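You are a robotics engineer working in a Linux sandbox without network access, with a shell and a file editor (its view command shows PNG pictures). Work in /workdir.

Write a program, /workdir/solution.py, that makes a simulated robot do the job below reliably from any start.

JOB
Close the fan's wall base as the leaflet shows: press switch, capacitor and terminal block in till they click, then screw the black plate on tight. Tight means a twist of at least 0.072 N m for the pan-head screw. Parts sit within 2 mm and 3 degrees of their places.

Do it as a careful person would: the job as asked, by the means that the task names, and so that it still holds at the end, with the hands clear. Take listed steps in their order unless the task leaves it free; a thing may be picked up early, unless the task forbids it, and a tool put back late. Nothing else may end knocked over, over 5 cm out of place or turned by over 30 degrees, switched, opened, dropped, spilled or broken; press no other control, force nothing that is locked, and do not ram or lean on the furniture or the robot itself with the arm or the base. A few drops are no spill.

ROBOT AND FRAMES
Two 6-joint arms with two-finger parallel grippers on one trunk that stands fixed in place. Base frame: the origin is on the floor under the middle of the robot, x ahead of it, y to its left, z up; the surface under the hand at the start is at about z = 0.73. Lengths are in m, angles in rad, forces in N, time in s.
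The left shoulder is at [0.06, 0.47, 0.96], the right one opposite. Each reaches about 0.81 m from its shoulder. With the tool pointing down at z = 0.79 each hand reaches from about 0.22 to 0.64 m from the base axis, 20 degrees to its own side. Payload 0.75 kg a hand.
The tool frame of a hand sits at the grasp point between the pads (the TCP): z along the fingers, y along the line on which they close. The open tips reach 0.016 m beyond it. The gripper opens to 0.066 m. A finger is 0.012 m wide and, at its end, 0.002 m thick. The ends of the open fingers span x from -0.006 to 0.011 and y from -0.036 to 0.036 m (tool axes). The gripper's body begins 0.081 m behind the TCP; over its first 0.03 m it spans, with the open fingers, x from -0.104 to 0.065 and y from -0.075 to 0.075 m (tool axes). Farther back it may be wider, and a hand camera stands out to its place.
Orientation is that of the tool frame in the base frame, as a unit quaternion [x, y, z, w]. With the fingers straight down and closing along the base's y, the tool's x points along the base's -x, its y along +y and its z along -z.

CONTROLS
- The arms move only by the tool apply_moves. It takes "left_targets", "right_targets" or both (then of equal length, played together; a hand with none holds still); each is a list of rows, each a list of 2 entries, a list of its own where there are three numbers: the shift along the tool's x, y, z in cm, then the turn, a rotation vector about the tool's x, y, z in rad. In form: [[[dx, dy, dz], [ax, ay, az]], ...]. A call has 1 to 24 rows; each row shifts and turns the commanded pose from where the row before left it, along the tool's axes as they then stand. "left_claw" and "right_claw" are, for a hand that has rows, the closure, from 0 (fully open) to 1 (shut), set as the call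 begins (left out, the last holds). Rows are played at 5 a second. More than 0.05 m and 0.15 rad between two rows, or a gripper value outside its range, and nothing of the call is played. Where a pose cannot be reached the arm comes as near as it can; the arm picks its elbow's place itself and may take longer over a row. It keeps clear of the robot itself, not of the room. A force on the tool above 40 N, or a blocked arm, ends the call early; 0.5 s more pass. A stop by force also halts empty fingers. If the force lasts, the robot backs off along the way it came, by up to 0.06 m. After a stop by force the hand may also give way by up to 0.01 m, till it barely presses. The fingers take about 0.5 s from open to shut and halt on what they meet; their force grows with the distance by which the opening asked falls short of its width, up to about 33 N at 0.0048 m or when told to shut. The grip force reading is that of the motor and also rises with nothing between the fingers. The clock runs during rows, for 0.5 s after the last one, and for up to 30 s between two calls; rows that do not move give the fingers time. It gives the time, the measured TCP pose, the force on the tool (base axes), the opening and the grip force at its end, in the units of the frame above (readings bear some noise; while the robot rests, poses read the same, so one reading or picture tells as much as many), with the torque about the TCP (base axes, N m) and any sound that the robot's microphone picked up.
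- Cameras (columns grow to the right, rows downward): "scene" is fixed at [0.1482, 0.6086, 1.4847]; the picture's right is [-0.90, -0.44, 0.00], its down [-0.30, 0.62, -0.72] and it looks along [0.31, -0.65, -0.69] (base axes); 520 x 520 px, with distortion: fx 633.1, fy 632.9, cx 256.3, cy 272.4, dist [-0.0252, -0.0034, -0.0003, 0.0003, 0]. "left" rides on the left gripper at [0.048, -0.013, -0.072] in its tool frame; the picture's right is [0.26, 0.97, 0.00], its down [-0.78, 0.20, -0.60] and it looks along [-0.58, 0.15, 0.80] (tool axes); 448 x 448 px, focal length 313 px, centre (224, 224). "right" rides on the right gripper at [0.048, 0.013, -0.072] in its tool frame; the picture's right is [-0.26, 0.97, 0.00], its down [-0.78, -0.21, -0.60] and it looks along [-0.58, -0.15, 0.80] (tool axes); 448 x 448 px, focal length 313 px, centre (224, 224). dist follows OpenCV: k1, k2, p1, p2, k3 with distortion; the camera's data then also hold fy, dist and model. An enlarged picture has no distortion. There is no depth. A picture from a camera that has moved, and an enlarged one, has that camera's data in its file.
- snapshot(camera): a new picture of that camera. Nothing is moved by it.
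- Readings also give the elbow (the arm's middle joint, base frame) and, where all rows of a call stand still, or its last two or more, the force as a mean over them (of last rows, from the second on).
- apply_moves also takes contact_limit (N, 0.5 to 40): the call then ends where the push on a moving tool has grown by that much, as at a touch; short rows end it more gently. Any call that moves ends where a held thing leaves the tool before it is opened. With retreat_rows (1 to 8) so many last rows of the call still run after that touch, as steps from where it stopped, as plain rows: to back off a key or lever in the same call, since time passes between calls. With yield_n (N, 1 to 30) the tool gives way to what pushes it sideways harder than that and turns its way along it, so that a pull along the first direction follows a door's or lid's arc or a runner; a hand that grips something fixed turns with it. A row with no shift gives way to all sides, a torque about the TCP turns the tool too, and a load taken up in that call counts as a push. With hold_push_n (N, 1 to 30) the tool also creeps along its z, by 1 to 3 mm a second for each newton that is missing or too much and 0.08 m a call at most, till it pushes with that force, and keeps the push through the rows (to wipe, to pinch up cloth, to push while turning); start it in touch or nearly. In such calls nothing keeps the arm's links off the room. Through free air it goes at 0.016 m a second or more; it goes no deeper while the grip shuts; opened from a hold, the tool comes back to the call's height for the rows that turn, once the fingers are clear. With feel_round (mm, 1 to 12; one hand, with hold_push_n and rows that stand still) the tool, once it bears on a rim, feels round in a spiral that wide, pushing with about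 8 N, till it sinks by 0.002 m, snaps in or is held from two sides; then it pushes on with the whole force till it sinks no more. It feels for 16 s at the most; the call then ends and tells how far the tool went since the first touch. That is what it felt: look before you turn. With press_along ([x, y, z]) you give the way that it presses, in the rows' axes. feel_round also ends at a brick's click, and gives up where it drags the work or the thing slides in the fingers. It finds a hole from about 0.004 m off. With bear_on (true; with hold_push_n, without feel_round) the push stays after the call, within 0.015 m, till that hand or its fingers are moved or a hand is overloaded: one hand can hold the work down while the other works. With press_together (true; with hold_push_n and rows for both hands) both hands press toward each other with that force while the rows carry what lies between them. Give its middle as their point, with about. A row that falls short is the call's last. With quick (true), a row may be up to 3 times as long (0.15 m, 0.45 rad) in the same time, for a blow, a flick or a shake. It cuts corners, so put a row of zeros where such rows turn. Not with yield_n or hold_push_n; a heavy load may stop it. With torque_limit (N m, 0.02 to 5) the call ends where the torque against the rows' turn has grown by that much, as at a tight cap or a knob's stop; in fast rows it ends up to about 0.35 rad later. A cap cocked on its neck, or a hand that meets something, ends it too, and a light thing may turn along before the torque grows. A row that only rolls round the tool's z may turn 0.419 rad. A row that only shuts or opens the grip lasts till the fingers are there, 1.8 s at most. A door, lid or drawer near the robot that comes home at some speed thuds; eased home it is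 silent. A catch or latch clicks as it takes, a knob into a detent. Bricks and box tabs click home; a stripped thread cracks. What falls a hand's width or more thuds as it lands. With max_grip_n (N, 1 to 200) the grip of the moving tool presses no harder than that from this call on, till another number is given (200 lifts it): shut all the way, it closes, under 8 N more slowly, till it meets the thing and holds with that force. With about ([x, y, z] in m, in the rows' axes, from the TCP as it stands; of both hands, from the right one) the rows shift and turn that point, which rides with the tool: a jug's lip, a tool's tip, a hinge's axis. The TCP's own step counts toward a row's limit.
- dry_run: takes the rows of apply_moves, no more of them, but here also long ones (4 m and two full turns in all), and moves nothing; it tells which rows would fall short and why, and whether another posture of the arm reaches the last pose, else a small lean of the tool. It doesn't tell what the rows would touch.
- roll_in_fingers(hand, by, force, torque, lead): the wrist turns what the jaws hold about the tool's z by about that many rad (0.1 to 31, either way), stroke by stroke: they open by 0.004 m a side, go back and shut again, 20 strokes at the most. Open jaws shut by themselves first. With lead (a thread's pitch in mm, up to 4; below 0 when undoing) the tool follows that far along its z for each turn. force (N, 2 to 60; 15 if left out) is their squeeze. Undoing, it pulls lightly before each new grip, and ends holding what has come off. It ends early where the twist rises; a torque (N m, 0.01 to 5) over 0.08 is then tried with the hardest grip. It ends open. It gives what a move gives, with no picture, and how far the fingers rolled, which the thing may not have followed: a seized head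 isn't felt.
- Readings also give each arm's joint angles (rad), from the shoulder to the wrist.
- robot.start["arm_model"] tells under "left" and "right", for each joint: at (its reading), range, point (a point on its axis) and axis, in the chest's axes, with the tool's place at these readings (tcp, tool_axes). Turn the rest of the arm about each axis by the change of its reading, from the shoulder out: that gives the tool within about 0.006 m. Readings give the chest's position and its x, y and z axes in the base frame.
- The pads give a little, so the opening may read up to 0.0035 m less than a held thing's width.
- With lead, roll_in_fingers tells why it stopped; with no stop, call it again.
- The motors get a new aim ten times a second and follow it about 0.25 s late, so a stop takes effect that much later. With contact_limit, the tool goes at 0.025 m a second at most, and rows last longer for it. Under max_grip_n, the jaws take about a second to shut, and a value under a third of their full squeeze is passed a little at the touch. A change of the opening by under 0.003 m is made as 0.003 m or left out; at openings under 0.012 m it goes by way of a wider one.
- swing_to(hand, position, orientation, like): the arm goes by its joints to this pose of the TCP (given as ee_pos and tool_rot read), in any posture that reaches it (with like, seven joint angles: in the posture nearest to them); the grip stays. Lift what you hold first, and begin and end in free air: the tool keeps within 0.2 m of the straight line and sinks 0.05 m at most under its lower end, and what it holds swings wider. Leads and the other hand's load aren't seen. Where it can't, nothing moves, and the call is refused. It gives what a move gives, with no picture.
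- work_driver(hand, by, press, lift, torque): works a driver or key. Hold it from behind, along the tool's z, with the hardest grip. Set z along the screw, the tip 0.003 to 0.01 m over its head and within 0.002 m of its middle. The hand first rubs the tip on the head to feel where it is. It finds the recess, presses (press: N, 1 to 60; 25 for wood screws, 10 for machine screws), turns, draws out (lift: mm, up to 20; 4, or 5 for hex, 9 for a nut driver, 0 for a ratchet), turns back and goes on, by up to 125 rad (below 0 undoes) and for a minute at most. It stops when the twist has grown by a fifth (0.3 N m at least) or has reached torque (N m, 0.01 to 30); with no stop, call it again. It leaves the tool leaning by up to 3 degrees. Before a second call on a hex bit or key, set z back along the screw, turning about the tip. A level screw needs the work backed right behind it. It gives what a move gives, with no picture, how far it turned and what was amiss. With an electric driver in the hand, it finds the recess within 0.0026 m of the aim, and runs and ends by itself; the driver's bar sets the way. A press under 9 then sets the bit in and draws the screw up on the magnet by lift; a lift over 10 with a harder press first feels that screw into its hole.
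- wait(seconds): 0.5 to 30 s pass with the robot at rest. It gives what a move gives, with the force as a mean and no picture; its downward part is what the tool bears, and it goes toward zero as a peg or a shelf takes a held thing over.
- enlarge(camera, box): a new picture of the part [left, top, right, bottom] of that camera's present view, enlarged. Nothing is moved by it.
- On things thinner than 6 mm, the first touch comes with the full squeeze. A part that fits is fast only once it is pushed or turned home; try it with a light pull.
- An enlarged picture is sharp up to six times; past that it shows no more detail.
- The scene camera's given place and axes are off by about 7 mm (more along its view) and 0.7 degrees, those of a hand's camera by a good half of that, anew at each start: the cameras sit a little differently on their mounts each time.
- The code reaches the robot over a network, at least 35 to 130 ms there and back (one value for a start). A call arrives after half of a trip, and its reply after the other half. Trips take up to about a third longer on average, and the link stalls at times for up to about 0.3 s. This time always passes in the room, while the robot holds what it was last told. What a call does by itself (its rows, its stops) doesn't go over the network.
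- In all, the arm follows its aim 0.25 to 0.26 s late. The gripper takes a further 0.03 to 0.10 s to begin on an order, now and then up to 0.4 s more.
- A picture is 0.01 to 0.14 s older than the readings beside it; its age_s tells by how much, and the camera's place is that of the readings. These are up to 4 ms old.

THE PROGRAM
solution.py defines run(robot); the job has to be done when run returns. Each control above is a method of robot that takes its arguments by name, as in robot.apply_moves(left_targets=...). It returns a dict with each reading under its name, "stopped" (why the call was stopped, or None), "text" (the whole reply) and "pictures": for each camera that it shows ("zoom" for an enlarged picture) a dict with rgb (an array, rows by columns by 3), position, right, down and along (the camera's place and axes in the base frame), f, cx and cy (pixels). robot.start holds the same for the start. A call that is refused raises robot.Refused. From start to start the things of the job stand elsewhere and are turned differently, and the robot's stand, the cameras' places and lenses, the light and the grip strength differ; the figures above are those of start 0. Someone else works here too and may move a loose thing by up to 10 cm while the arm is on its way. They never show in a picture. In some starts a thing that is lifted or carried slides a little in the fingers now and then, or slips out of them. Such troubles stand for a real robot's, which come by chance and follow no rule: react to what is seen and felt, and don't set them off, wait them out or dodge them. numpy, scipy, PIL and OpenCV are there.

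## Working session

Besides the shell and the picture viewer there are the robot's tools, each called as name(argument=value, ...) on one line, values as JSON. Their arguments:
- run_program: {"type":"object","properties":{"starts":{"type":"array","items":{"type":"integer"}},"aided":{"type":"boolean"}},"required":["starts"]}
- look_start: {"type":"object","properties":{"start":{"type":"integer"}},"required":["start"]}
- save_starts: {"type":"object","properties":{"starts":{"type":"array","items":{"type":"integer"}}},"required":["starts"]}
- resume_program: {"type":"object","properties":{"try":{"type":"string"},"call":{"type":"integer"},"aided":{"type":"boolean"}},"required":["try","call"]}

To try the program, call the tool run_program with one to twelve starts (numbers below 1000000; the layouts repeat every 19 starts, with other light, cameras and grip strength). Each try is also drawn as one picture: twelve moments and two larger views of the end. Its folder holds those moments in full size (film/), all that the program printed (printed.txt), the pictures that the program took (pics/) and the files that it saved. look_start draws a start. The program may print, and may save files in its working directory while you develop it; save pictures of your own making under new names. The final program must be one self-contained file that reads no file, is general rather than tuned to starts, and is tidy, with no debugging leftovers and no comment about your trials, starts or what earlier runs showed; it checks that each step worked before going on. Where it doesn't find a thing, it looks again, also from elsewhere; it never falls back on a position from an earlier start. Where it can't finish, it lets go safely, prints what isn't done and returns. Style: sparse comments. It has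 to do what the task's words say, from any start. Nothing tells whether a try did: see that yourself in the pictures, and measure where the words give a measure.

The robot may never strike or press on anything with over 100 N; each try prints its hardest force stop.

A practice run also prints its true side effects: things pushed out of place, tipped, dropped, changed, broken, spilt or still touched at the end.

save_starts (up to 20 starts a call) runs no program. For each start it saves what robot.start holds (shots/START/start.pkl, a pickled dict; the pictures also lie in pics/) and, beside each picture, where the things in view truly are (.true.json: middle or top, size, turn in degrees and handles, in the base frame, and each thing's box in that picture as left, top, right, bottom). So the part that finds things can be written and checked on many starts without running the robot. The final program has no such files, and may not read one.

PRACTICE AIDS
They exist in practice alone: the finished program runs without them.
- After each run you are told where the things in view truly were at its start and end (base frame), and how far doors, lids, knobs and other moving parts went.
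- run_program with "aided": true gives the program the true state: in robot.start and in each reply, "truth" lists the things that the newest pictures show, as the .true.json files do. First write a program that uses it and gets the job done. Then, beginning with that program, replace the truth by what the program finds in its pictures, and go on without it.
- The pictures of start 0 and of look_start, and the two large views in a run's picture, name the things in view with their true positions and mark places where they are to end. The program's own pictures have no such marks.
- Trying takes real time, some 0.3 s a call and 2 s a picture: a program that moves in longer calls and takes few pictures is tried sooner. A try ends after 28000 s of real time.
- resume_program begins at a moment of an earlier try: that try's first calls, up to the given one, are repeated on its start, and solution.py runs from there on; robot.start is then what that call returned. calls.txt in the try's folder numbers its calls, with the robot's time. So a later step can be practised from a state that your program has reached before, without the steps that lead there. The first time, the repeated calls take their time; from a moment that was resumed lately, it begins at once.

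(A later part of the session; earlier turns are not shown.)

```bash
cd /workdir && cat lib/f_rig.py
```

```text
# The robot: moving, looking, and calibrating both arms on the housing

ARM_SPREAD = np.r_[0.025, 0.02, 0.03, 0.05, 0.035, 0.07, 0, 0.001, 0.001, 0.004, 0.004, 0.01,
                   np.full(3, 0.3 * MM), np.full(3, 0.003), 1.5 * MM]
JITTER = np.repeat([[0.4 * MM, 0.0015, 0.1 * MM, 0.002], [0.4 * MM, 0.0015, 0.1 * MM, 0.0003]], 3, 1)
HOUSING, BOARD = 0, 1
STILL = [[0, 0, 0], [0, 0, 0]]


def parking(arm):
    return frame((0.34, -0.4 * arm.sign, 0.99), leaning(0.25 * arm.sign, 0))


class Shot:
    """The pictures that a hand's camera takes from one place."""

    def __init__(self, rig, arm):
        rig.refresh()
        rig.stale = True
        self.robot, self.arm, self.q, self.gap = rig.robot, arm, arm.q.copy(), arm.gap
        self.tool = arm.pose()
        self.views = []

    def add(self, picture):
        view = View(picture, self.tool @ self.arm.lens(), self.arm.white)
        view.hide_fingers(self.tool, self.gap, 0.7 * MM)
        self.views.append(view)
        return view

    def whole(self):
        return self.add(self.robot.snapshot(camera=self.arm.side)["pictures"][self.arm.side])

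    def zoom(self, point, radius):
        v = carry(inv(self.tool @ self.arm.lens()), point)
        f = self.arm.f / max(v[2], 0.02)
        half = int(np.clip(radius * f, 38, 224))
        left, top = (int(c) for c in np.clip(224 + f * v[:2] - half, 0, 448 - 2 * half))
        reply = self.robot.enlarge(camera=self.arm.side, box=[left, top, left + 2 * half, top + 2 * half])
        return self.add(reply["pictures"]["zoom"])

    def place(self, tool):
        self.tool = tool
        for view in self.views:
            view.pose = tool @ self.arm.lens()


class Rig:
    def __init__(self, robot):
        self.robot = robot
        self.left, self.right = self.arms = Arm("left", robot.start), Arm("right", robot.start)
        self.places = np.array([(0.5, -0.1, 0.0)] * 2)
        self.doubt = np.diag(np.r_[ARM_SPREAD, ARM_SPREAD, np.zeros(6)] ** 2)
        self.unsettle(0.1, 0.2, MM)
        self.world = World()
        self.clicked = self.stale = False

    @property
    def housing(self):
        return flat_frame(*self.places[HOUSING])

    @property
    def board(self):
        return flat_frame(*self.places[BOARD])

    def other(self, arm):
        return self.right if arm is self.left else self.left

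    def take(self, reply):
        for arm in self.arms:
            arm.read(reply)
        self.stale = False
        self.clicked |= bool(re.search(r"heard:.*(snap|click)", reply["text"]))
        return reply

    def swing(self, arm, command):
        T = arm.chain(command)[2]
        self.take(self.robot.swing_to(hand=arm.side, position=T[:3, 3].tolist(), like=np.insert(command, 2, 0).tolist(),
                                      orientation=Rotation.from_matrix(T[:3, :3]).as_quat().tolist()))
        arm.command = command

    def reset(self, arm):
        """Give an arm a known command where it stands."""
        arm.drift = np.zeros(6)
        try:
            self.swing(arm, arm.aim(arm.q))
        except self.robot.Refused:
            arm.command = arm.q.copy()
        arm.lead = np.zeros(6)

    def play(self, paths, gap=None, rest=0, **options):
        """Run the arms' commands through lists of joint vectors, all of one length."""
        rows = {arm: [] for arm in paths}
        for commands in zip(*paths.values()):
            n = max(arm.rows_to(command) for arm, command in zip(paths, commands))
            for arm, command in zip(paths, commands):
                poses = [arm.chain(c)[2] for c in np.linspace(arm.command, command, n + 1)]
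                rows[arm] += [(twist(inv(a) @ b).reshape(2, 3) * [[100], [1]]).round(8).tolist() for a, b in zip(poses, poses[1:])]
                arm.command, arm.lead = command, arm.lead + command - arm.command
        for arm in paths:
            rows[arm] += [STILL] * rest
            if gap is not None:
                arm.squeezing = gap == 0
                options[arm.side + "_claw"] = float(np.clip(1 - gap / WIDEST, 0, 1))
        for i in range(0, len(rows[arm]), 24):
            reply = self.take(self.robot.apply_moves(**{a.side + "_targets": r[i:i + 24] for a, r in rows.items()}, **options))
            if reply["stopped"] or "out of reach" in reply["text"]:
                for arm in paths:
                    self.reset(arm)
                raise Trouble(f"a move was stopped: {reply['stopped'] or 'out of reach'}")
        return reply

    @staticmethod
    def commands(arm, course):
        """Commands that lead an arm along a course of readings, and the way each joint goes last."""
        commands, way, mark = [], np.zeros(6), arm.q.copy()
        for q in course:
            going = abs(q - mark) > 0.0008
            way, mark = np.where(going, np.sign(q - mark), way), np.where(going, q, mark)
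            commands.append(np.where(way != 0, arm.aim(q, way), arm.command))
        return commands, way

    def follow(self, arm, course, free=True, **options):
        commands, way = self.commands(arm, course)
        reply = self.play({arm: commands}, **options)
        arm.lead = np.where(way != 0, way * arm.band(arm.q), arm.lead)
        arm.learn(0.55 * free)
        return reply

    def glide(self, arm, T, pace=20 * MM, **options):
        """Move the tool straight to a pose, at a pace per row."""
        here = arm.pose()
        step = twist(inv(here) @ T)
        n = 1 + int(max(norm(step[:3]) / pace, norm(step[3:]) / 0.1))
        return self.follow(arm, [arm.joints(blend(here, T, (i + 1) / n)) for i in range(n)], **options)

    def shift(self, arm, by, rows=1, free=True, **options):
        """Shift the command without turning it, which the arm follows most finely."""
        T, q, band = moved(arm.chain(arm.command)[2], arm.errors[18] * Z), arm.q, arm.band(arm.q)
        commands = [arm.solve(moved(T, by * (i + 1) / rows)) for i in range(rows)]
        if np.isnan(commands).any():
            raise Trouble(f"a place is beyond the {arm.side} arm's reach")
        lead = arm.lead + commands[-1] - arm.command
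        reply = self.play({arm: commands}, **options)
        gone = arm.q - q - CREEP * np.clip(lead, -band, band)
        lead = np.clip(lead - (arm.q - q), -band, band)
        arm.lead = np.where(abs(gone) > 0.001, lead + np.clip(abs(gone) / 0.004, 0.5, 1) * (np.sign(gone) * band - lead), lead)
        arm.learn(0.6 * free)
        return reply

    def creep(self, arm, step, point=TIP, **options):
        by = arm.shift_for(step, point)
        return self.shift(arm, by, 1 + int(norm(by) / (3 * MM)), rest=1, **options)

    def refresh(self):
        """Read the arms anew if they had time to creep."""
        if self.stale:
            self.take(self.robot.wait(seconds=0.5))

    def settle(self, arm, goal, point=TIP, within=0.6 * MM, tries=8, height=0.5):
        """Bring a point of the tool to a place close by, a miss in z weighed by height. Gives the miss that is left."""
        self.refresh()
        for left in range(tries, -1, -1):
            miss = goal - carry(arm.pose(), point)
            off = norm(miss * (1, 1, height))
            if off < within * (1 + 0.1 * (tries - left)) or not left:
                log("settle %d off %.1f" % (tries - left, off / MM)) if tries > 3 else None  # dbg
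                return off
            self.creep(arm, 0.9 * miss, point)

    def lower(self, arm, goal, point=TIP, within=0.8 * MM):
        """Bring a point of the tool straight down to a goal."""
        for height in (22, 16, 10, 5, 2):
            if carry(arm.pose(), point)[2] > goal[2] + (height + 2) * MM:
                self.settle(arm, goal + Z * height * MM, point, within * (1.2 + height / 10), 2)
        return self.settle(arm, goal, point, within)

    def alight(self, arm, goal, point=TIP):
        """Set a point of the tool down at a goal, or on what stops it just above, without dragging it. Gives the miss."""
        for _ in range(4):
            self.lower(arm, goal + Z * 3.5 * MM, point, 0.6 * MM)
            self.creep(arm, goal - carry(arm.pose(), point), point, free=False)
            short = (carry(arm.pose(), point) - goal)[2]
            if short > 0.5 * MM:
                self.creep(arm, -Z * min(short, 2 * MM), point, free=False)
            miss = carry(arm.pose(), point) - goal
            log("alight %.1f" % (short / MM), miss * 1000)  # dbg
            if norm(miss[:2]) < 1.3 * MM:
                break
        return miss

    def lean_on(self, arm, forces, point=TIP, start=None, rows=3):
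        """Bear on what the tool touches with about these forces, one after the other."""
        q, commands = arm.q if start is None else start, [arm.command]
        for force in np.atleast_2d(forces):
            commands += list(np.linspace(commands[-1], arm.bearing(q, force, point), rows + 1)[1:])
        reply = self.play({arm: commands[1:]}, rest=1)
        arm.lead = np.clip(commands[-1] - arm.aim(arm.q), -arm.band(q), arm.band(q))
        return reply

    def wiggle(self, arm, push, point, start, sideways):
        """Bear down and nudge to all sides, so that a held thing finds its seat."""
        self.lean_on(arm, [sideways * heading(a) - Z * push for a in np.arange(9) * np.pi / 4] + [-Z * push], point, start, 2)

    def feel_round(self, arm, push, width):
        """Bear down and feel round in a spiral till the held thing sinks into its place, then ease off."""
        down = -arm.chain(arm.command)[2][2, :3]
        reply = self.robot.apply_moves(**{arm.side + "_targets": [STILL] * 6}, hold_push_n=push, feel_round=width / MM, press_along=down.tolist())
        self.take(reply)
        log("felt", reply["stopped"], reply[arm.side + "_contact_force"], "gap %.1f" % (arm.gap / MM))  # dbg
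        self.reset(arm)

    def jaws(self, arm, gap, **options):
        return self.play({arm: [arm.command]}, gap=gap, rest=2, **options)

    def find_lens(self, arm, picture):
        """Place a hand's camera on its gripper by the outline of the open fingers. Tells if they were seen."""
        view, edges = View(picture, arm.mount), finger_edges(arm.gap)
        T, _, share = fit(lambda *_: [("dark", edges)], [view], np.eye(4), spread_of(3 * MM, 0.007),
                          np.array([2, 1.5, 1, 0.6, 0.4, 0.3]) * MM, match_fingers(view, edges))
        log("lens", arm.side, twist(T) * 1000, share)  # dbg
        if share > 0.55:
            arm.mount, arm.lens_found = inv(T) @ arm.mount, True
        return arm.lens_found

    def state(self):
        return np.r_[self.left.errors, self.right.errors, self.places.ravel()]

    def sighted(self, arm, q, which, x):
        """A thing's pose in an arm's camera under a state; its slope by the state, and the scatter about it."""
        first = 19 * self.arms.index(arm)
        own = np.r_[first:first + 19, np.arange(3) + 38 + 3 * which]
        middle = frame(Z * 0.05 * (which == HOUSING))

        def seen(v):
            camera = arm.pose(q, v[:19]) @ from_twist(v[22:28]) @ arm.lens(v[:19])
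            return inv(camera) @ flat_frame(*v[19:22]) @ middle @ from_twist(v[28:]) @ inv(middle)

        v = np.r_[x[own], np.zeros(12)]
        T, J = seen(v), np.zeros((6, len(x)))
        slope = np.array([twist(inv(T) @ seen(v + d)) for d in np.eye(len(v)) * 1e-4]).T / 1e-4
        J[:, own] = slope[:, :22]
        return T, J, slope[:, 22:] * JITTER[which] ** 2 @ slope[:, 22:].T

    def register(self, shot, edges, which=HOUSING):
        """Fit the housing or the board in a shot, and correct its place and the arm's model. Tells if it was seen."""
        shot.place(shot.arm.pose(shot.q))
        _, J, scatter = self.sighted(shot.arm, shot.q, which, self.state())
        expected, spread = flat_frame(*self.places[which]), J @ self.doubt @ J.T + scatter
        unsure = np.sqrt(np.trace(spread[:2, :2]) + 0.01 * spread[5, 5])
        guess = find_shell(shot.views[0], expected, spread, unsure) if which == HOUSING and unsure > 4 * MM else None
        reaches = [r * MM for r in (7, 5, 4, 3, 2.5, 2, 1.5, 1, 0.7, 0.5) if r * MM < 3 * unsure + MM]
        T, information, share = fit(edges, shot.views, expected, spread, reaches, guess)
        surprise = twist(inv(expected) @ T)
        odd = np.sqrt(surprise @ np.linalg.solve(spread, surprise))
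        log("register", shot.arm.side, which, "unsure %.1f share %.2f odd %.1f" % (unsure / MM, share, odd))  # dbg
        if share < 0.5 or odd > 7:
            return False
        noise = np.linalg.inv(information + np.eye(6))
        self.sightings.append((shot.arm, shot.q, which, inv(shot.views[0].pose) @ T, noise))
        self.adjust()
        shot.place(flat_frame(*self.places[which]) @ inv(T) @ shot.tool)
        if len(self.sightings) > 14:
            self.unsettle(0, 0)
        return True

    def adjust(self):
        """Solve for the arms' errors and the places from the sightings since the things last moved."""
        x0, doubt = self.prior
        x = self.state()
        for _ in range(3):
            slopes, misses, noises = [], [], []
            for arm, q, which, seen, noise in self.sightings:
                T, J, scatter = self.sighted(arm, q, which, x)
                slopes.append(J)
                misses.append(twist(inv(T) @ seen))
                noises.append(noise + scatter)
            J = np.vstack(slopes)
            gain = doubt @ J.T @ np.linalg.inv(J @ doubt @ J.T + block_diag(*noises))
            step = x0 + gain @ (np.concatenate(misses) + J @ (x - x0)) - x
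            x = x + step
            if abs(step).max() < 0.003:
                break
        self.left.errors, self.right.errors, self.places = x[:19], x[19:38], x[38:].reshape(2, 3)
        self.doubt = doubt - gain @ J @ doubt

    def unsettle(self, shift, turn, play=0.0):
        """Allow for the board having slid with the housing, and for the housing's play in its cradle."""
        self.doubt = (self.doubt + self.doubt.T) / 2
        self.doubt[38:, 38:] += np.kron(np.ones((2, 2)), np.diag([shift, shift, turn]) ** 2)
        self.doubt[38:41, 38:41] += np.diag([play, play, play / 0.1]) ** 2
        self.prior, self.sightings = (self.state(), self.doubt), []

    def apart(self, arm, q):
        """The room between an arm at these readings and the other arm."""
        other = self.other(arm)
        own, others = (np.vstack([a.limbs(j), carry(a.pose(j), BULK)]) for a, j in ((arm, q), (other, other.q)))
        return norm(own[:, None] - others).min() - 0.07

    def clearance(self, arm, q):
        """The room between an arm at these readings and all else."""
        T = arm.pose(q)
        room = [self.world.room(T[None], arm.gap)[0], self.world.above(arm.limbs(q), True).min() - 0.04, self.apart(arm, q)]
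        if arm.held is not None:
            room.append(self.world.above(carry(T, arm.held), True).min())
        return min(room)

    def draw_apart(self):
        """Move the hands away from each other if they are close."""
        for arm in sorted(self.arms * 2, key=lambda arm: -arm.pose()[2, 3]):
            if self.apart(arm, arm.q) < 0:
                self.reset(arm)
                goals = [moved(arm.pose(), 0.04 * unit(np.array(way))) for way in itertools.product((-1, 0, 1), (-1, 0, 1), (0, 1))]
                self.glide(arm, max(goals, key=lambda T: self.clearance(arm, arm.joints(T)) if arm.slack(T) > 0 else -1), pace=8 * MM)

    def leg(self, arm, start, goal):
        """A free course of readings, raised at the shoulder where it has to be; None if there is none."""
        n = 5 + int(abs(goal - start).max() / 0.1)
        share = np.arange(1, n + 1) / n
        ends = self.clearance(arm, start), self.clearance(arm, goal)
        needed = np.minimum(0.025, np.minimum(ends[0] + 0.04 * share, ends[1] + 0.04 * (1 - share)) - 2 * MM)
        direct = start + share[:, None] * (goal - start)
        for rise in (0, 0.08, 0.16, 0.3, 0.5):
            lift = rise * np.eye(6)[1]
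            if all(self.clearance(arm, q - lift) >= need for q, need in zip(direct, needed)):
                return list(direct) if rise == 0 else [start - lift, *(direct - lift), goal - lift / 2, goal]
        return None

    def route(self, arm, goal):
        """A course of readings to a goal, if need be by way of the parking place."""
        course, via = self.leg(arm, arm.q, goal), arm.joints(parking(arm))
        if course is None:
            first, second = self.leg(arm, arm.q, via), self.leg(arm, via, goal)
            course = first and second and first + second
        if course is None:
            raise Trouble(f"the {arm.side} arm finds no free way")
        return course

    def travel(self, arm, T, **options):
        if self.apart(arm, arm.joints(T)) < 0.03:
            self.park(self.other(arm))
        self.reset(arm)
        self.follow(arm, self.route(arm, arm.joints(T)), **options)

    def rise(self, arm, height=0.045, pace=10 * MM):
        """Lift the tool, as straight up as the arm's reach allows."""
        T = arm.pose()
        inward = unit((arm.shoulder - T[:3, 3]) * (1, 1, 0))
        ways = [moved(T, height * (Z + k * inward)) for k in (0, 0.2, 0.5)] + [moved(T, Z * height / 2)]
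        self.glide(arm, next((way for way in ways if arm.slack(way) > 0), T), pace=pace, rest=1)

    def park(self, arm):
        if norm(twist(inv(parking(arm)) @ arm.pose())) > 0.05:
            self.travel(arm, parking(arm))

    def shadow(self, arm, target, sights):
        """Which sights to a target pass through a hand."""
        points = carry(inv(arm.pose()), target - sights[:, None] * np.arange(10, 160, 8)[:, None] * MM) - TIP
        return ((abs(points[..., 2] + 0.1) < 0.105) & (norm(points[..., :2]) < 0.015 - 0.7 * points[..., 2])).any(1)

    def vantage(self, arm, target, distance, side=(0, 0, 1), roll=None, avoid=(), pixel=(215, 190)):
        """The way to a place where the camera sees a target from about the given side, not along earlier sights."""
        sights = np.array([-Z] + [heading(a) * np.sin(b) - Z * np.cos(b)
                                  for b in np.arange(10, 71, 10) * DEG for a in np.arange(0, 360, 20) * DEG])
        cost = angle(-sights, np.array(side, float)) + sum(2 * np.maximum(0, 0.6 - angle(sights, sight)) for sight in avoid)
        cost += 2 * (self.world.hides(target, sights) | self.shadow(self.other(arm), target, sights))
        k, rolls, farther = (grid.ravel() for grid in np.meshgrid(range(len(sights)), np.arange(0, 360, 15) * DEG, (0, 0.04, 0.08, 0.14)))
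        right = unit(np.cross(sights[k], np.c_[np.cos(rolls), np.sin(rolls), 0 * rolls]))
        T = np.tile(np.eye(4), (len(k), 1, 1))
        T[:, :3, :3] = np.stack([right, np.cross(sights[k], right), sights[k]], -1)
        T[:, :3, 3] = target - (distance + farther)[:, None] * sights[k]
        T = T @ from_twist(np.array([0, 0, 0, pixel[1] - 224, 224 - pixel[0], 0]) / 313) @ inv(arm.lens())
        slack, q = arm.slack(T), arm.solve(T)
        cost = cost[k] + 8 * farther + 0.05 * np.nan_to_num(abs(q - arm.q).sum(1)) - np.minimum(slack, 0.25)
        others = carry(self.other(arm).pose(), BULK)
        cost += 3 * (norm(carry(T, np.outer((0, -0.1), Z))[:, :, None] - others).min((1, 2)) < 0.13)
        if roll is not None:
            cost += 0.5 * abs(wrap(rolls - roll))
        for k in np.argsort(cost + 100 * (slack < 0.08))[:1200]:
            if slack[k] >= 0.08 and self.clearance(arm, q[k] - arm.errors[:6]) > 0.02:
                try:
                    return self.route(arm, arm.joints(T[k]))
                except Trouble:
                    continue
        raise OutOfReach(f"the {arm.side} camera cannot be brought to look")

    def look(self, arm, target, distance, **wishes):
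        self.follow(arm, self.vantage(arm, target, distance, **wishes), gap=None if arm.held is not None else WIDEST, rest=2)
        return Shot(self, arm)
```

```bash
cd /workdir && cat lib/g_bench.py lib/h_hand.py
```

```text
# What lies where

class Bench:
    """Knows the things on the table, and looks for them."""

    def __init__(self, robot):
        self.robot, self.rig = robot, Rig(robot)
        self.home = None
        self.loose, self.fitted = [], []
        self.plate, self.closed = None, False
        self.lost, self.refuted = None, []

    def chart(self, without=None):
        """Redraw the map of heights from what is known."""
        rig, world = self.rig, World()
        home = rig.board if self.home is None else self.home
        places = [carry(inv(home), thing.place) / MM for thing in self.loose]
        foot = max([120] + [min(x + 25, 150) for x, y, _ in places if y < 250])
        for z in range(20, 290, 20):
            world.add(carry(home, box((foot + 0.33 * (z - 20), 400), (-300, 240), (z,))))
        for ys, (x, z) in itertools.product(((290, 540), (-560, -270)), ((0, 20), (15, 45), (35, 65))):
            world.add(carry(home, box((max(foot, 140) + x, 400), ys, (z,))))
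        for corners in FIXTURES:
            world.add(carry(rig.board, corners))
        for corners in INSIDE + (LID if self.closed else []):
            world.add(carry(rig.housing, corners))
        world.add(carry(rig.housing, pear(1.5, RIM)[:, :3]), wall=4)
        world.ground = world.heights.copy()
        for corners in self.solids([thing for thing in self.loose if thing is not without]) + ([] if self.plate is None else [carry(self.plate, solid) for solid in LID]):
            world.add(corners)
        rig.world = world.finish()

    def solids(self, loose):
        return ([carry(self.rig.housing, corners) for thing in self.fitted for corners in thing.solids()]
                + [corners for thing in loose for corners in thing.solids()])

    def housing_edges(self, view, T):
        if self.closed:
            return CLOSED_EDGES
        return [("light", open_housing_edges(len(self.fitted)))]

    def view_housing(self, arm, distance, **wishes):
        middle = carry(self.rig.housing, Z * 0.05)
        shot = self.rig.look(arm, middle, distance, **wishes)
        shot.whole()
        shot.zoom(middle, 0.12)
        seen = self.rig.register(shot, self.housing_edges)
        if seen and arm.white.min() == 1:
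            view = shot.views[-1]
            uv = view.project(carry(self.rig.housing, box((-32, -26, 26, 32), range(-30, 70, 5), (21,))))
            colour = np.median(sample(view.rgb, uv[view.shows(uv)]), axis=0)
            arm.white = colour / colour.mean()
            log("white", arm.white, colour)  # dbg
        self.chart()
        return seen

    def find_housing(self, arm, looks=1):
        """Measure the housing's place anew, from farther off each time that it is not where it was."""
        sides = Z, (-0.5, -0.5 * arm.sign, 1), (-0.4, 0.3 * arm.sign, 1)
        misses = 0
        self.rig.unsettle(3 * MM, 0.015, MM)
        for side in sides * 3:
            if self.view_housing(arm, 0.24 + 0.02 * misses, side=side):
                looks -= 1
                if looks <= 0:
                    return
            else:
                misses, looks = misses + 1, 2
                self.rig.unsettle(0.012 * misses, 0.05 * misses, MM)
        raise Trouble("the housing is nowhere to be seen")

    def glance(self, arm):
        """Correct the housing's place from where a hand stands, past what it holds. Tells if it was seen."""
        shot = Shot(self.rig, arm)
        view = shot.whole()
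        if arm.held is not None:
            view.hidden |= view.mask([carry(shot.tool, arm.held)], 6)
        self.rig.unsettle(MM, 0.005, 0.5 * MM)
        keep(self.rig, shot, "glance")  # dbg
        return self.rig.register(shot, self.housing_edges)

    def has_fitted(self, kind):
        return any(thing.kind is kind for thing in self.fitted)

    def is_fastened(self, place):
        """Whether a place lies over a screw that is already in."""
        place = carry(inv(self.rig.housing), place)
        return place[2] > 0.05 and any(norm((thing.place - place)[:2]) < 7 * MM for thing in self.fitted if thing.kind is SCREW)

    def first(self, kind):
        return next((thing for thing in self.loose if thing.kind is kind), None)

    def notice(self, shot, kind, anywhere):
        """Add the things of a kind that a shot newly shows; unless they may be anywhere, off the housing only."""
        rig, view = self.rig, shot.views[0]
        plainer = [thing for thing in self.loose if thing.kind in PLAINEST_FIRST[:PLAINEST_FIRST.index(kind) + 1]]
        solids = [carry(rig.board, corners) for corners in DRIVER + HOLES] + self.solids(plainer)
        solids += [carry(rig.housing, drum(3, (PLATE_TOP,), *boss)) for boss in BOSSES] if anywhere else [carry(rig.housing, SHELL)]
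        scale = view.f / (view.pose[2, 3] - TABLE)
        x, y, _ = view.on_level(np.dstack(np.meshgrid(*[range(view.size)] * 2)), TABLE + 0.01).transpose(2, 0, 1)
        covered = view.mask(solids, 2 * MM * scale) | (x < 0.2) | (x > self.home[0, 3] + 0.27) | (y > max(self.home[1, 3] + 0.57, rig.board[1, 3] + 0.43))
        for uv in kind.hints(view, scale, covered):
            ray = np.vstack([view.on_level(uv, TABLE + z * MM + 0.5 * kind.reach) for z in range(62 if anywhere else 19, -1, -1)])
            place = ray[np.argmax(ray[:, 2] - 0.5 * kind.reach < rig.world.level(ray, rig.world.ground) + MM)]
            if view.coloured([place + box(*[(-0.35, 0.35)] * 3) * kind.reach / MM], *kind.hue) < 0.25:
                continue
            zoom, window = shot.zoom(place, 1.8 * kind.size), max(0.6 * kind.reach, 9 * MM)
            shot.views.remove(zoom)
            pose, share = kind.search([zoom], place, (window, window, 0))
            shown, likeness = zoom.shows(zoom.project(carry(pose, kind.corners))).mean(), kind.likeness(zoom, pose)
            log("notice", kind.name, place * 1000, "share %.2f shown %.2f likeness %.2f" % (share, shown, likeness), near_truth(pose))  # dbg
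            earlier = plainer + [thing for thing in self.refuted if thing.kind is kind]
            known = self.is_fastened(pose[:3, 3]) or any(thing.covers(pose[:3, 3]) for thing in earlier)
            if share > 0.6 and shown > 0.8 and likeness > 1 and not known:
                plainer.append(Thing(kind, pose, share * min(likeness, 1.5)))
                self.loose = [thing for thing in self.loose if not plainer[-1].covers(thing.place)] + plainer[-1:]
                DBG.append((plainer[-1], zoom))  # dbg

    def survey(self, done):
        """Look over the table from place after place, first where a thing was lost, till done(looks) holds."""
        rig, old = self.rig, list(self.loose)
        spots = [carry(rig.board, (0, y, 0.015)) for y in (0.19, 0.33)]
        spots += [np.array([x, self.home[1, 3] + y, 0.745]) for x in (self.home[0, 3] + 0.09, 0.28) for y in (0.2, 0.34)]
        spots += [carry(rig.board, (x, y, 0.015)) for y in (0.26, 0.1, 0.4, -0.06) for x in (0.11, -0.11)]
        if self.lost is not None:
            near = np.r_[self.lost[:2], min(rig.world.level(self.lost), TABLE + 0.06) + 0.01]
            spots += [carry(rig.housing, (0, y, 0.04)) for y in (0.06, -0.06)]
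            spots = [near] + sorted(spots, key=lambda spot: norm(spot - near))
        for looks, (side, spot) in enumerate(itertools.product((Z, (-0.4, 0.4, 1), (0.2, -0.5, 1)), spots)):
            if done(looks):
                break
            if looks == len(spots):
                self.refuted = []
            try:
                shot = rig.look(rig.left, spot, 0.25, side=side)
            except OutOfReach:
                continue
            shot.whole()
            rig.register(shot, board_edges, BOARD)
            self.chart()
            for kind in PLAINEST_FIRST:
                if kind is SCREW or not any(thing.kind is kind and thing.plain > 1.25 for thing in self.loose + self.fitted):
                    self.notice(shot, kind, self.lost is not None and self.closed == (kind is SCREW))
            keep(rig, shot, "survey")  # dbg
        self.loose.sort(key=lambda thing: 0 if thing in old else -thing.plain)
        self.chart()

    def recover(self, place):
        """Look for a lost thing about the place where it was lost."""
        old, self.lost = set(self.loose), place
        self.survey(lambda looks: set(self.loose) - old or looks >= 4)

    def locate(self, thing):
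        """Measure a thing's pose from several sides. Tells whether it is still there."""
        rig, kind, pose, views, sights = self.rig, thing.kind, thing.pose, [], []
        self.chart(thing)
        for i in range(5):
            side = (Z, (-0.7, 0.4, 1), (-0.4, -0.7, 1), 0.6 * Z + pose[:3, 0], 0.6 * Z - pose[:3, 0])[i]
            shot = rig.look(rig.left, thing.place, 0.16, side=side, avoid=sights)
            views.append(shot.zoom(thing.place, 1.3 * kind.size + 0.01))
            keep(rig, shot, "close", kind=kind.name, pose=thing.pose)  # dbg
            sights.append(unit(thing.place - views[-1].pose[:3, 3]))
            if i >= 2:
                pose, share = kind.search(views, thing.place, (0.01, 0.01, 0.012))
                sure, likeness = kind.right_way_up(views, pose)[1], np.median([kind.likeness(view, pose) for view in views])
                log("locate", kind.name, pose[:3, 3] * 1000, pose[:3, 2], "share %.2f likeness %.2f sure %.2f" % (share, likeness, sure), near_truth(pose))  # dbg
                if share < 0.4 or likeness < 0.7 or self.is_fastened(pose[:3, 3]):
                    break
                if share > 0.55 and sure > 0.25 or i == 4:
                    thing.pose = self.grounded(kind, pose)
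                    self.loose = [other for other in self.loose if other is thing or not thing.covers(other.place)]
                    self.chart(thing)
                    return True
        self.loose.remove(thing)
        self.refuted.append(thing)
        return False

    def grounded(self, kind, pose):
        """A measured pose, made to rest on what lies under it."""
        world, tilt = self.rig.world, np.cross(kind.at_rest(pose), pose[2, :3])
        around = carry(pose, kind.corners)[:, None] + drum(3, (0,), n=4)
        if norm(tilt) < (22 if np.ptp(world.level(around, world.ground)) < MM else 6) * DEG:
            pose = pose @ turn(tilt)
        corners = carry(pose, kind.corners)
        gaps = corners[:, 2] - world.level(corners, world.ground)
        gaps = gaps[abs(gaps) < 4 * MM]
        log("grounded", norm(tilt) / DEG, gaps.min() / MM if len(gaps) else None)  # dbg
        return moved(pose, -Z * gaps.min()) if len(gaps) else pose

    def find(self, kind):
        """A loose thing of a kind, freshly measured."""
        for _ in range(8):
            self.survey(lambda _: self.first(kind))
            thing = self.first(kind)
            if thing is None:
                break
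            if self.locate(thing):
                return thing
            self.recover(thing.place)
        raise Trouble(f"the {kind.name} is nowhere to be seen")
# Picking up and putting down

OPENING = 9 * MM


class Hand:
    """Handles the small things with the left arm."""

    def __init__(self, bench):
        self.bench, self.rig, self.arm = bench, bench.rig, bench.rig.left
        self.thing = self.hold = None
        self.misses = []

    def ease(self, tools, widths, give, among=True):
        """How easy these grips are, if the fingers may stay higher by some give: 1 at best, below 0 where one cannot be had."""
        ease = np.full(len(tools), -1.0)
        k = np.nonzero(among & (tools[:, 2, 2] < -0.55))[0]
        slack = np.minimum(self.arm.slack(tools[k]), self.arm.slack(moved(tools[k], Z * 0.045))) - 0.03
        for width in np.unique(widths[k[slack > 0]]):
            chosen = (slack > 0) & (widths[k] == width)
            T = tools[k[chosen]]
            ends, rest = self.rig.world.rooms(T, width + OPENING)
            wider = self.rig.world.above(carry(T, finger_points(width + OPENING + 5 * MM)[0]), False).min(1)
            margins = slack[chosen] / 0.15, (ends + give) / (2.5 * MM - 0.7 * give), (rest - 3 * MM) / (8 * MM)
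            least = np.minimum(np.min(margins, 0), 1)
            ease[k[chosen]] = least * np.where(least > 0, (1 - 0.3 * (wider < -give)) * (0.85 - 0.15 * T[:, 2, 2]), 1)
        for miss in self.misses:
            alike = (norm(tools[:, :3, 3] - miss[:3, 3]) < 0.015) & ((tools[:, :3, :3] * miss[:3, :3]).sum((1, 2)) > 2.9)
            ease[alike & (ease > 0)] *= 0.3
        return ease

    def ease_at(self, kind, pose, among=True):
        """The ease of each of a kind's own grips on a thing at a pose."""
        off_centre = norm(carry(kind.grips, TIP[None] - BITE * Z)[:, 0]) * (kind is not SCREW)
        return self.ease(pose @ kind.grips, kind.widths, kind.give, among) * (1 - off_centre / 0.06)

    def pinch(self, thing):
        """A rough grip from whatever side is free, good enough to move a thing elsewhere; its width and its ease."""
        corners = carry(thing.pose, thing.kind.corners) - thing.place
        height = max(corners[:, 2].max() - 8 * MM, -MM)
        corners, grips = corners[corners[:, 2] > height - 5 * MM], []
        for a, aside in itertools.product(np.arange(0, 180, 10) * DEG, (0, 0.3, -0.3)):
            span = corners @ heading(a)
            spot = heading(a) * (span.max() + span.min()) / 2 + heading(a + np.pi / 2) * aside * thing.kind.reach + Z * height
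            grips += [(*grip, 1 - abs(aside)) for grip in grips_round(heading(a), Z, np.ptp(span), [thing.place + spot])]
        tools, widths, centred = (np.array(column) for column in zip(*grips))
        ease = self.ease(tools, widths, thing.kind.give, widths < WIDEST - OPENING)
        k = np.argmax(ease * centred / widths)
        return inv(thing.pose) @ tools[k], widths[k], ease[k]

    def clearings(self):
        """Some free, level places where a thing can be put down and taken anew."""
        world = self.rig.world
        spots = np.array([(x, y, 0) for x in np.arange(0.3, 0.62, 0.02) for y in np.arange(0.12, 0.44, 0.02)])
        rings = spots[:, None] + np.vstack([drum(r, (0,), n=20) for r in (0, 8, 17, 27)])
        levels = world.level(rings, world.wide)
        spots[:, 2] = levels[:, 0]
        board = carry(inv(self.rig.board), spots) / MM
        safe = np.where(spots[:, 2] > TABLE + MM, board[:, 1] < 370, spots[:, 1] < self.bench.home[1, 3] + 0.5)
        spots = spots[(np.ptp(world.level(rings), axis=1) < MM) & (levels.max(1) < spots[:, 2] + MM) & (spots[:, 2] < TABLE + 0.012) & safe]
        crowd = np.maximum(0, world.level(spots[:, None] + np.vstack([drum(r, (0,)) for r in (45, 70, 110)]), world.wide) - spots[:, 2:])
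        chosen = []
        for spot in spots[np.argsort(crowd.mean(1) + 0.03 * norm(spots - (0.45, 0.25, TABLE)))]:
            if len(chosen) < 3 and all(norm(spot - other) > 0.07 for other in chosen):
                chosen.append(spot)
        return chosen

    def plan(self, thing, goals, content):
        """The thing's pose, a grip on it, where to put it on the way to a goal (None for the goal itself), and how easy that is."""
        kind = thing.kind
        poses = [thing.pose @ spin for spin in (kind.spins if kind is SCREW and abs(thing.pose[2, 2]) > 0.9 else kind.spins[:1])]
        eases = np.array([self.ease_at(kind, pose) for pose in poses])
        here, spin = eases.max(0), eases.argmax(0)
        last = np.max([self.ease_at(kind, goal, kind.fitting) for goal in goals], 0)
        options = [(np.minimum(here, last), None)]
        if options[0][0].max() < content:
            stages = []
            for spot, (release, rest), yaw in itertools.product(self.clearings(), kind.rests, np.arange(0, 360, 20) * DEG):
                put, lying = (moved(turn(Z * yaw) @ T, spot - Z * carry(T, kind.corners)[:, 2].min()) for T in (release, rest))
                stages += [(put @ s, lying @ s) for s in (kind.spins if kind is not SCREW else kind.spins[:1])]
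            takes = [self.ease_at(kind, lying, last > 0) for _, lying in stages]
            onward = np.array([np.minimum(take, last).max() for take in takes])
            for (put, _), value in zip(stages, onward):
                if value > 0:
                    options.append((0.5 * np.minimum(np.minimum(here, self.ease_at(kind, put, here > 0)), value), put))
            if max(value.max() for value, _ in options) <= 0:
                options += [(0.2 * np.minimum(here, self.ease_at(kind, put, here > 0)), put) for put, _ in stages]
        values, put = max(options, key=lambda option: option[0].max())
        k = values.argmax()
        log("plan", kind.name, "direct %.2f chosen %.2f here %.2f last %.2f" % (options[0][0].max(), values[k], here.max(), last.max()),  # dbg
            "lean %.0f" % (np.arccos(np.clip(-(poses[spin[k]] @ kind.grips[k])[2, 2], -1, 1)) / DEG), None if put is None else twist(put))  # dbg
        return poses[spin[k]], k, put, values[k]

    def pick(self, thing, pose, grip, width, rough=False):
        rig, arm, kind = self.rig, self.arm, thing.kind
        rig.travel(arm, moved(pose @ grip, Z * 0.045), gap=width + OPENING)
        rig.glide(arm, moved(pose @ grip, Z * (kind.reach + 0.006)), pace=10 * MM, rest=1)
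        shot = Shot(self.rig, arm)
        spread = spread_along(pose, np.eye(4), (2 * MM, 2 * MM, 0.8 * MM, 0.01, 0.01, 0.03))
        seen, _, share = kind.refine([shot.zoom(pose[:3, 3], 1.5 * kind.size)], pose, spread, 4 * MM)
        keep(rig, shot, "pregrasp", kind=kind.name, pose=seen)  # dbg
        log("pregrasp", (seen - pose)[:3, 3] * 1000, "share %.2f" % share)  # dbg
        if share < 0.35:
            raise Trouble(f"the {kind.name} is not where it was")
        tool = moved(pose @ grip, (seen - pose)[:3, 3] * (1, 1, 0))
        self.misses.append(tool)
        deeper, margin = (1.5 * MM, -0.3 * MM) if kind is SCREW else (0, 0.3 * MM)
        tool = tool @ frame(Z * deeper)
        tool = moved(tool, Z * np.clip(margin - rig.world.rooms(tool[None], width + OPENING)[0][0], 0, kind.give + deeper + MM))
        if (norm(rig.alight(arm, carry(tool, TIP))) if kind is SCREW else rig.lower(arm, carry(tool, TIP))) > 3 * MM:
            raise Trouble(f"the fingers do not get round the {kind.name}")
        rig.jaws(arm, 0.0)
        log("grip %.1f of %.1f" % (arm.gap / MM, width / MM), (carry(arm.pose(), TIP) - carry(tool, TIP)) * 1000)  # dbg
        if not (3 * MM if rough else width - 4 * MM) < arm.gap < width + 3 * MM:
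            raise Trouble(f"the fingers did not close on the {kind.name}")
        self.thing, self.hold = thing, inv(arm.pose()) @ moved(pose, (seen - pose)[:3, 3])
        self.hold[1, 3] = inv(grip)[1, 3]
        self.bench.loose.remove(thing)
        self.bench.chart()
        rig.rise(arm)
        arm.held = carry(self.hold, kind.corners)
        if not rough:
            self.check_hold()
            self.misses.pop()

    def check_hold(self):
        """Measure how the thing sits in the fingers. Too little of a screw shows there, so it is only felt."""
        arm, kind = self.arm, self.thing.kind
        if arm.gap < 6 * MM:
            raise Trouble(f"the {kind.name} has slipped")
        if kind is SCREW:
            return
        shot = Shot(self.rig, arm)
        pose = shot.tool @ self.hold
        view = shot.zoom(pose[:3, 3], 1.3 * kind.size)
        spread = spread_along(pose, shot.tool, (2 * MM, 0.4 * MM, 2 * MM, 0.03, 0.1, 0.04))
        seen, _, share = kind.refine([view], pose, spread, 4 * MM)
        if share < 0.6:
            log("hold doubtful %.2f" % share)  # dbg
            seen, share = max((seen, share), kind.search_in_fingers([view], pose, shot.tool, spread), key=lambda result: result[1])
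        keep(self.rig, shot, "hold", kind=kind.name, pose=seen)  # dbg
        log("hold", twist(inv(shot.tool) @ seen @ inv(self.hold))[3:] / DEG, ((inv(shot.tool) @ seen) - self.hold)[:3, 3] * 1000, "share %.2f gap %.1f" % (share, arm.gap / MM))  # dbg
        if share < 0.35:
            raise Trouble(f"the {kind.name} has slipped")
        self.hold = inv(shot.tool) @ seen
        arm.held = carry(self.hold, kind.corners)

    def bring(self, pose, rise):
        """Carry the thing to some height over a pose, and look at it there."""
        self.rig.travel(self.arm, moved(pose, Z * max(rise + 0.015, 0.045)) @ inv(self.hold))
        self.rig.glide(self.arm, moved(pose, Z * rise) @ inv(self.hold), pace=10 * MM, rest=1)
        self.check_hold()
        tool = pose @ inv(self.hold)
        ends, rest = self.rig.world.rooms(tool[None], self.arm.gap)
        log("bring slack %.2f ends %.1f rest %.1f" % (self.arm.slack(tool), ends[0] / MM, rest[0] / MM))  # dbg
        if self.arm.slack(tool) < 0 or ends[0] < -4 * MM or rest[0] < -2 * MM:
            raise Trouble(f"the {self.thing.kind.name} has shifted in the fingers")

    def let_go(self):
        rig, arm = self.rig, self.arm
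        pose = arm.pose() @ self.hold
        rig.jaws(arm, arm.gap + OPENING)
        thing, self.thing, arm.held = self.thing, None, None
        thing.pose = pose
        rig.rise(arm, pace=8 * MM)
        return thing

    def put_down(self, pose):
        self.bring(pose, 0.012)
        self.rig.glide(self.arm, moved(pose, Z * 0.008) @ inv(self.hold))
        self.rig.lower(self.arm, pose[:3, 3], self.hold[:3, 3], 1.5 * MM)
        self.bench.loose.insert(0, self.let_go())
        self.bench.chart()

    def lay_aside(self):
        """Lay the thing down on a clearing, however it sits in the fingers."""
        rig, arm, tools, turns = self.rig, self.arm, [], []
        solid = np.vstack([carry(self.hold, self.thing.kind.corners), finger_points(arm.gap)[0], BODY])
        for spot, yaw in itertools.product(self.clearings(), np.arange(-180, 180, 15) * DEG):
            tool = turn(Z * yaw) @ arm.pose()
            tools.append(moved(tool, spot + Z * MM - np.r_[carry(tool, TIP)[:2], carry(tool, solid)[:, 2].min()]))
            turns.append(abs(yaw))
        tools = np.reshape(tools, (-1, 4, 4))
        margins = arm.slack(tools) / 0.2, arm.slack(moved(tools, Z * 0.045)) / 0.2, rig.world.room(tools, arm.gap + OPENING) / (5 * MM) + 1
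        ease = np.minimum(np.min(margins, 0), 1) * (1 - 0.05 * np.array(turns))
        if arm.gap < 3 * MM or ease.max(initial=0) <= 0:
            raise Trouble(f"the {self.thing.kind.name} cannot be laid down")
        rig.travel(arm, moved(tools[ease.argmax()], Z * 0.045))
        rig.glide(arm, tools[ease.argmax()], pace=6 * MM, free=False)
        self.bench.loose.insert(0, self.let_go())
        self.bench.chart()

    def get_free(self):
        """After a mishap: lay down what is still held, or note where it was lost."""
        if self.thing is not None:
            self.bench.lost = carry(self.arm.pose(), TIP)
            self.rig.rise(self.arm)
            self.lay_aside()

    def forget(self):
        self.thing = self.arm.held = None

    def fetch(self, kind, goals):
        """Take up a thing of a kind in a grip that lets it be fitted at one of the goals."""
        for content in (0.5, 0.15, 0.15, 0.02, 0.02, 0.02):
            thing = self.bench.find(kind)
            pose, k, put, ease = self.plan(thing, goals(), content)
            grip, width, rough_ease = self.pinch(thing) if ease < min(content, 0.1) else (None, None, 0)
            log("pinch %.2f" % rough_ease, width) if grip is not None else None  # dbg
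            if rough_ease > max(3 * ease, 0):
                self.pick(thing, thing.pose, grip, width, rough=True)
                self.lay_aside()
            elif ease <= 0:
                self.bench.loose.append(self.bench.loose.pop(self.bench.loose.index(thing)))
                raise Trouble(f"the {kind.name} cannot be gripped where it lies")
            else:
                self.pick(thing, pose, kind.grips[k], kind.widths[k])
                if put is None:
                    return max(goals(), key=lambda goal: self.ease_at(kind, goal, np.arange(len(kind.grips)) == k)[k])
                self.put_down(put)
        raise Trouble(f"the {kind.name} cannot be turned upright")
```

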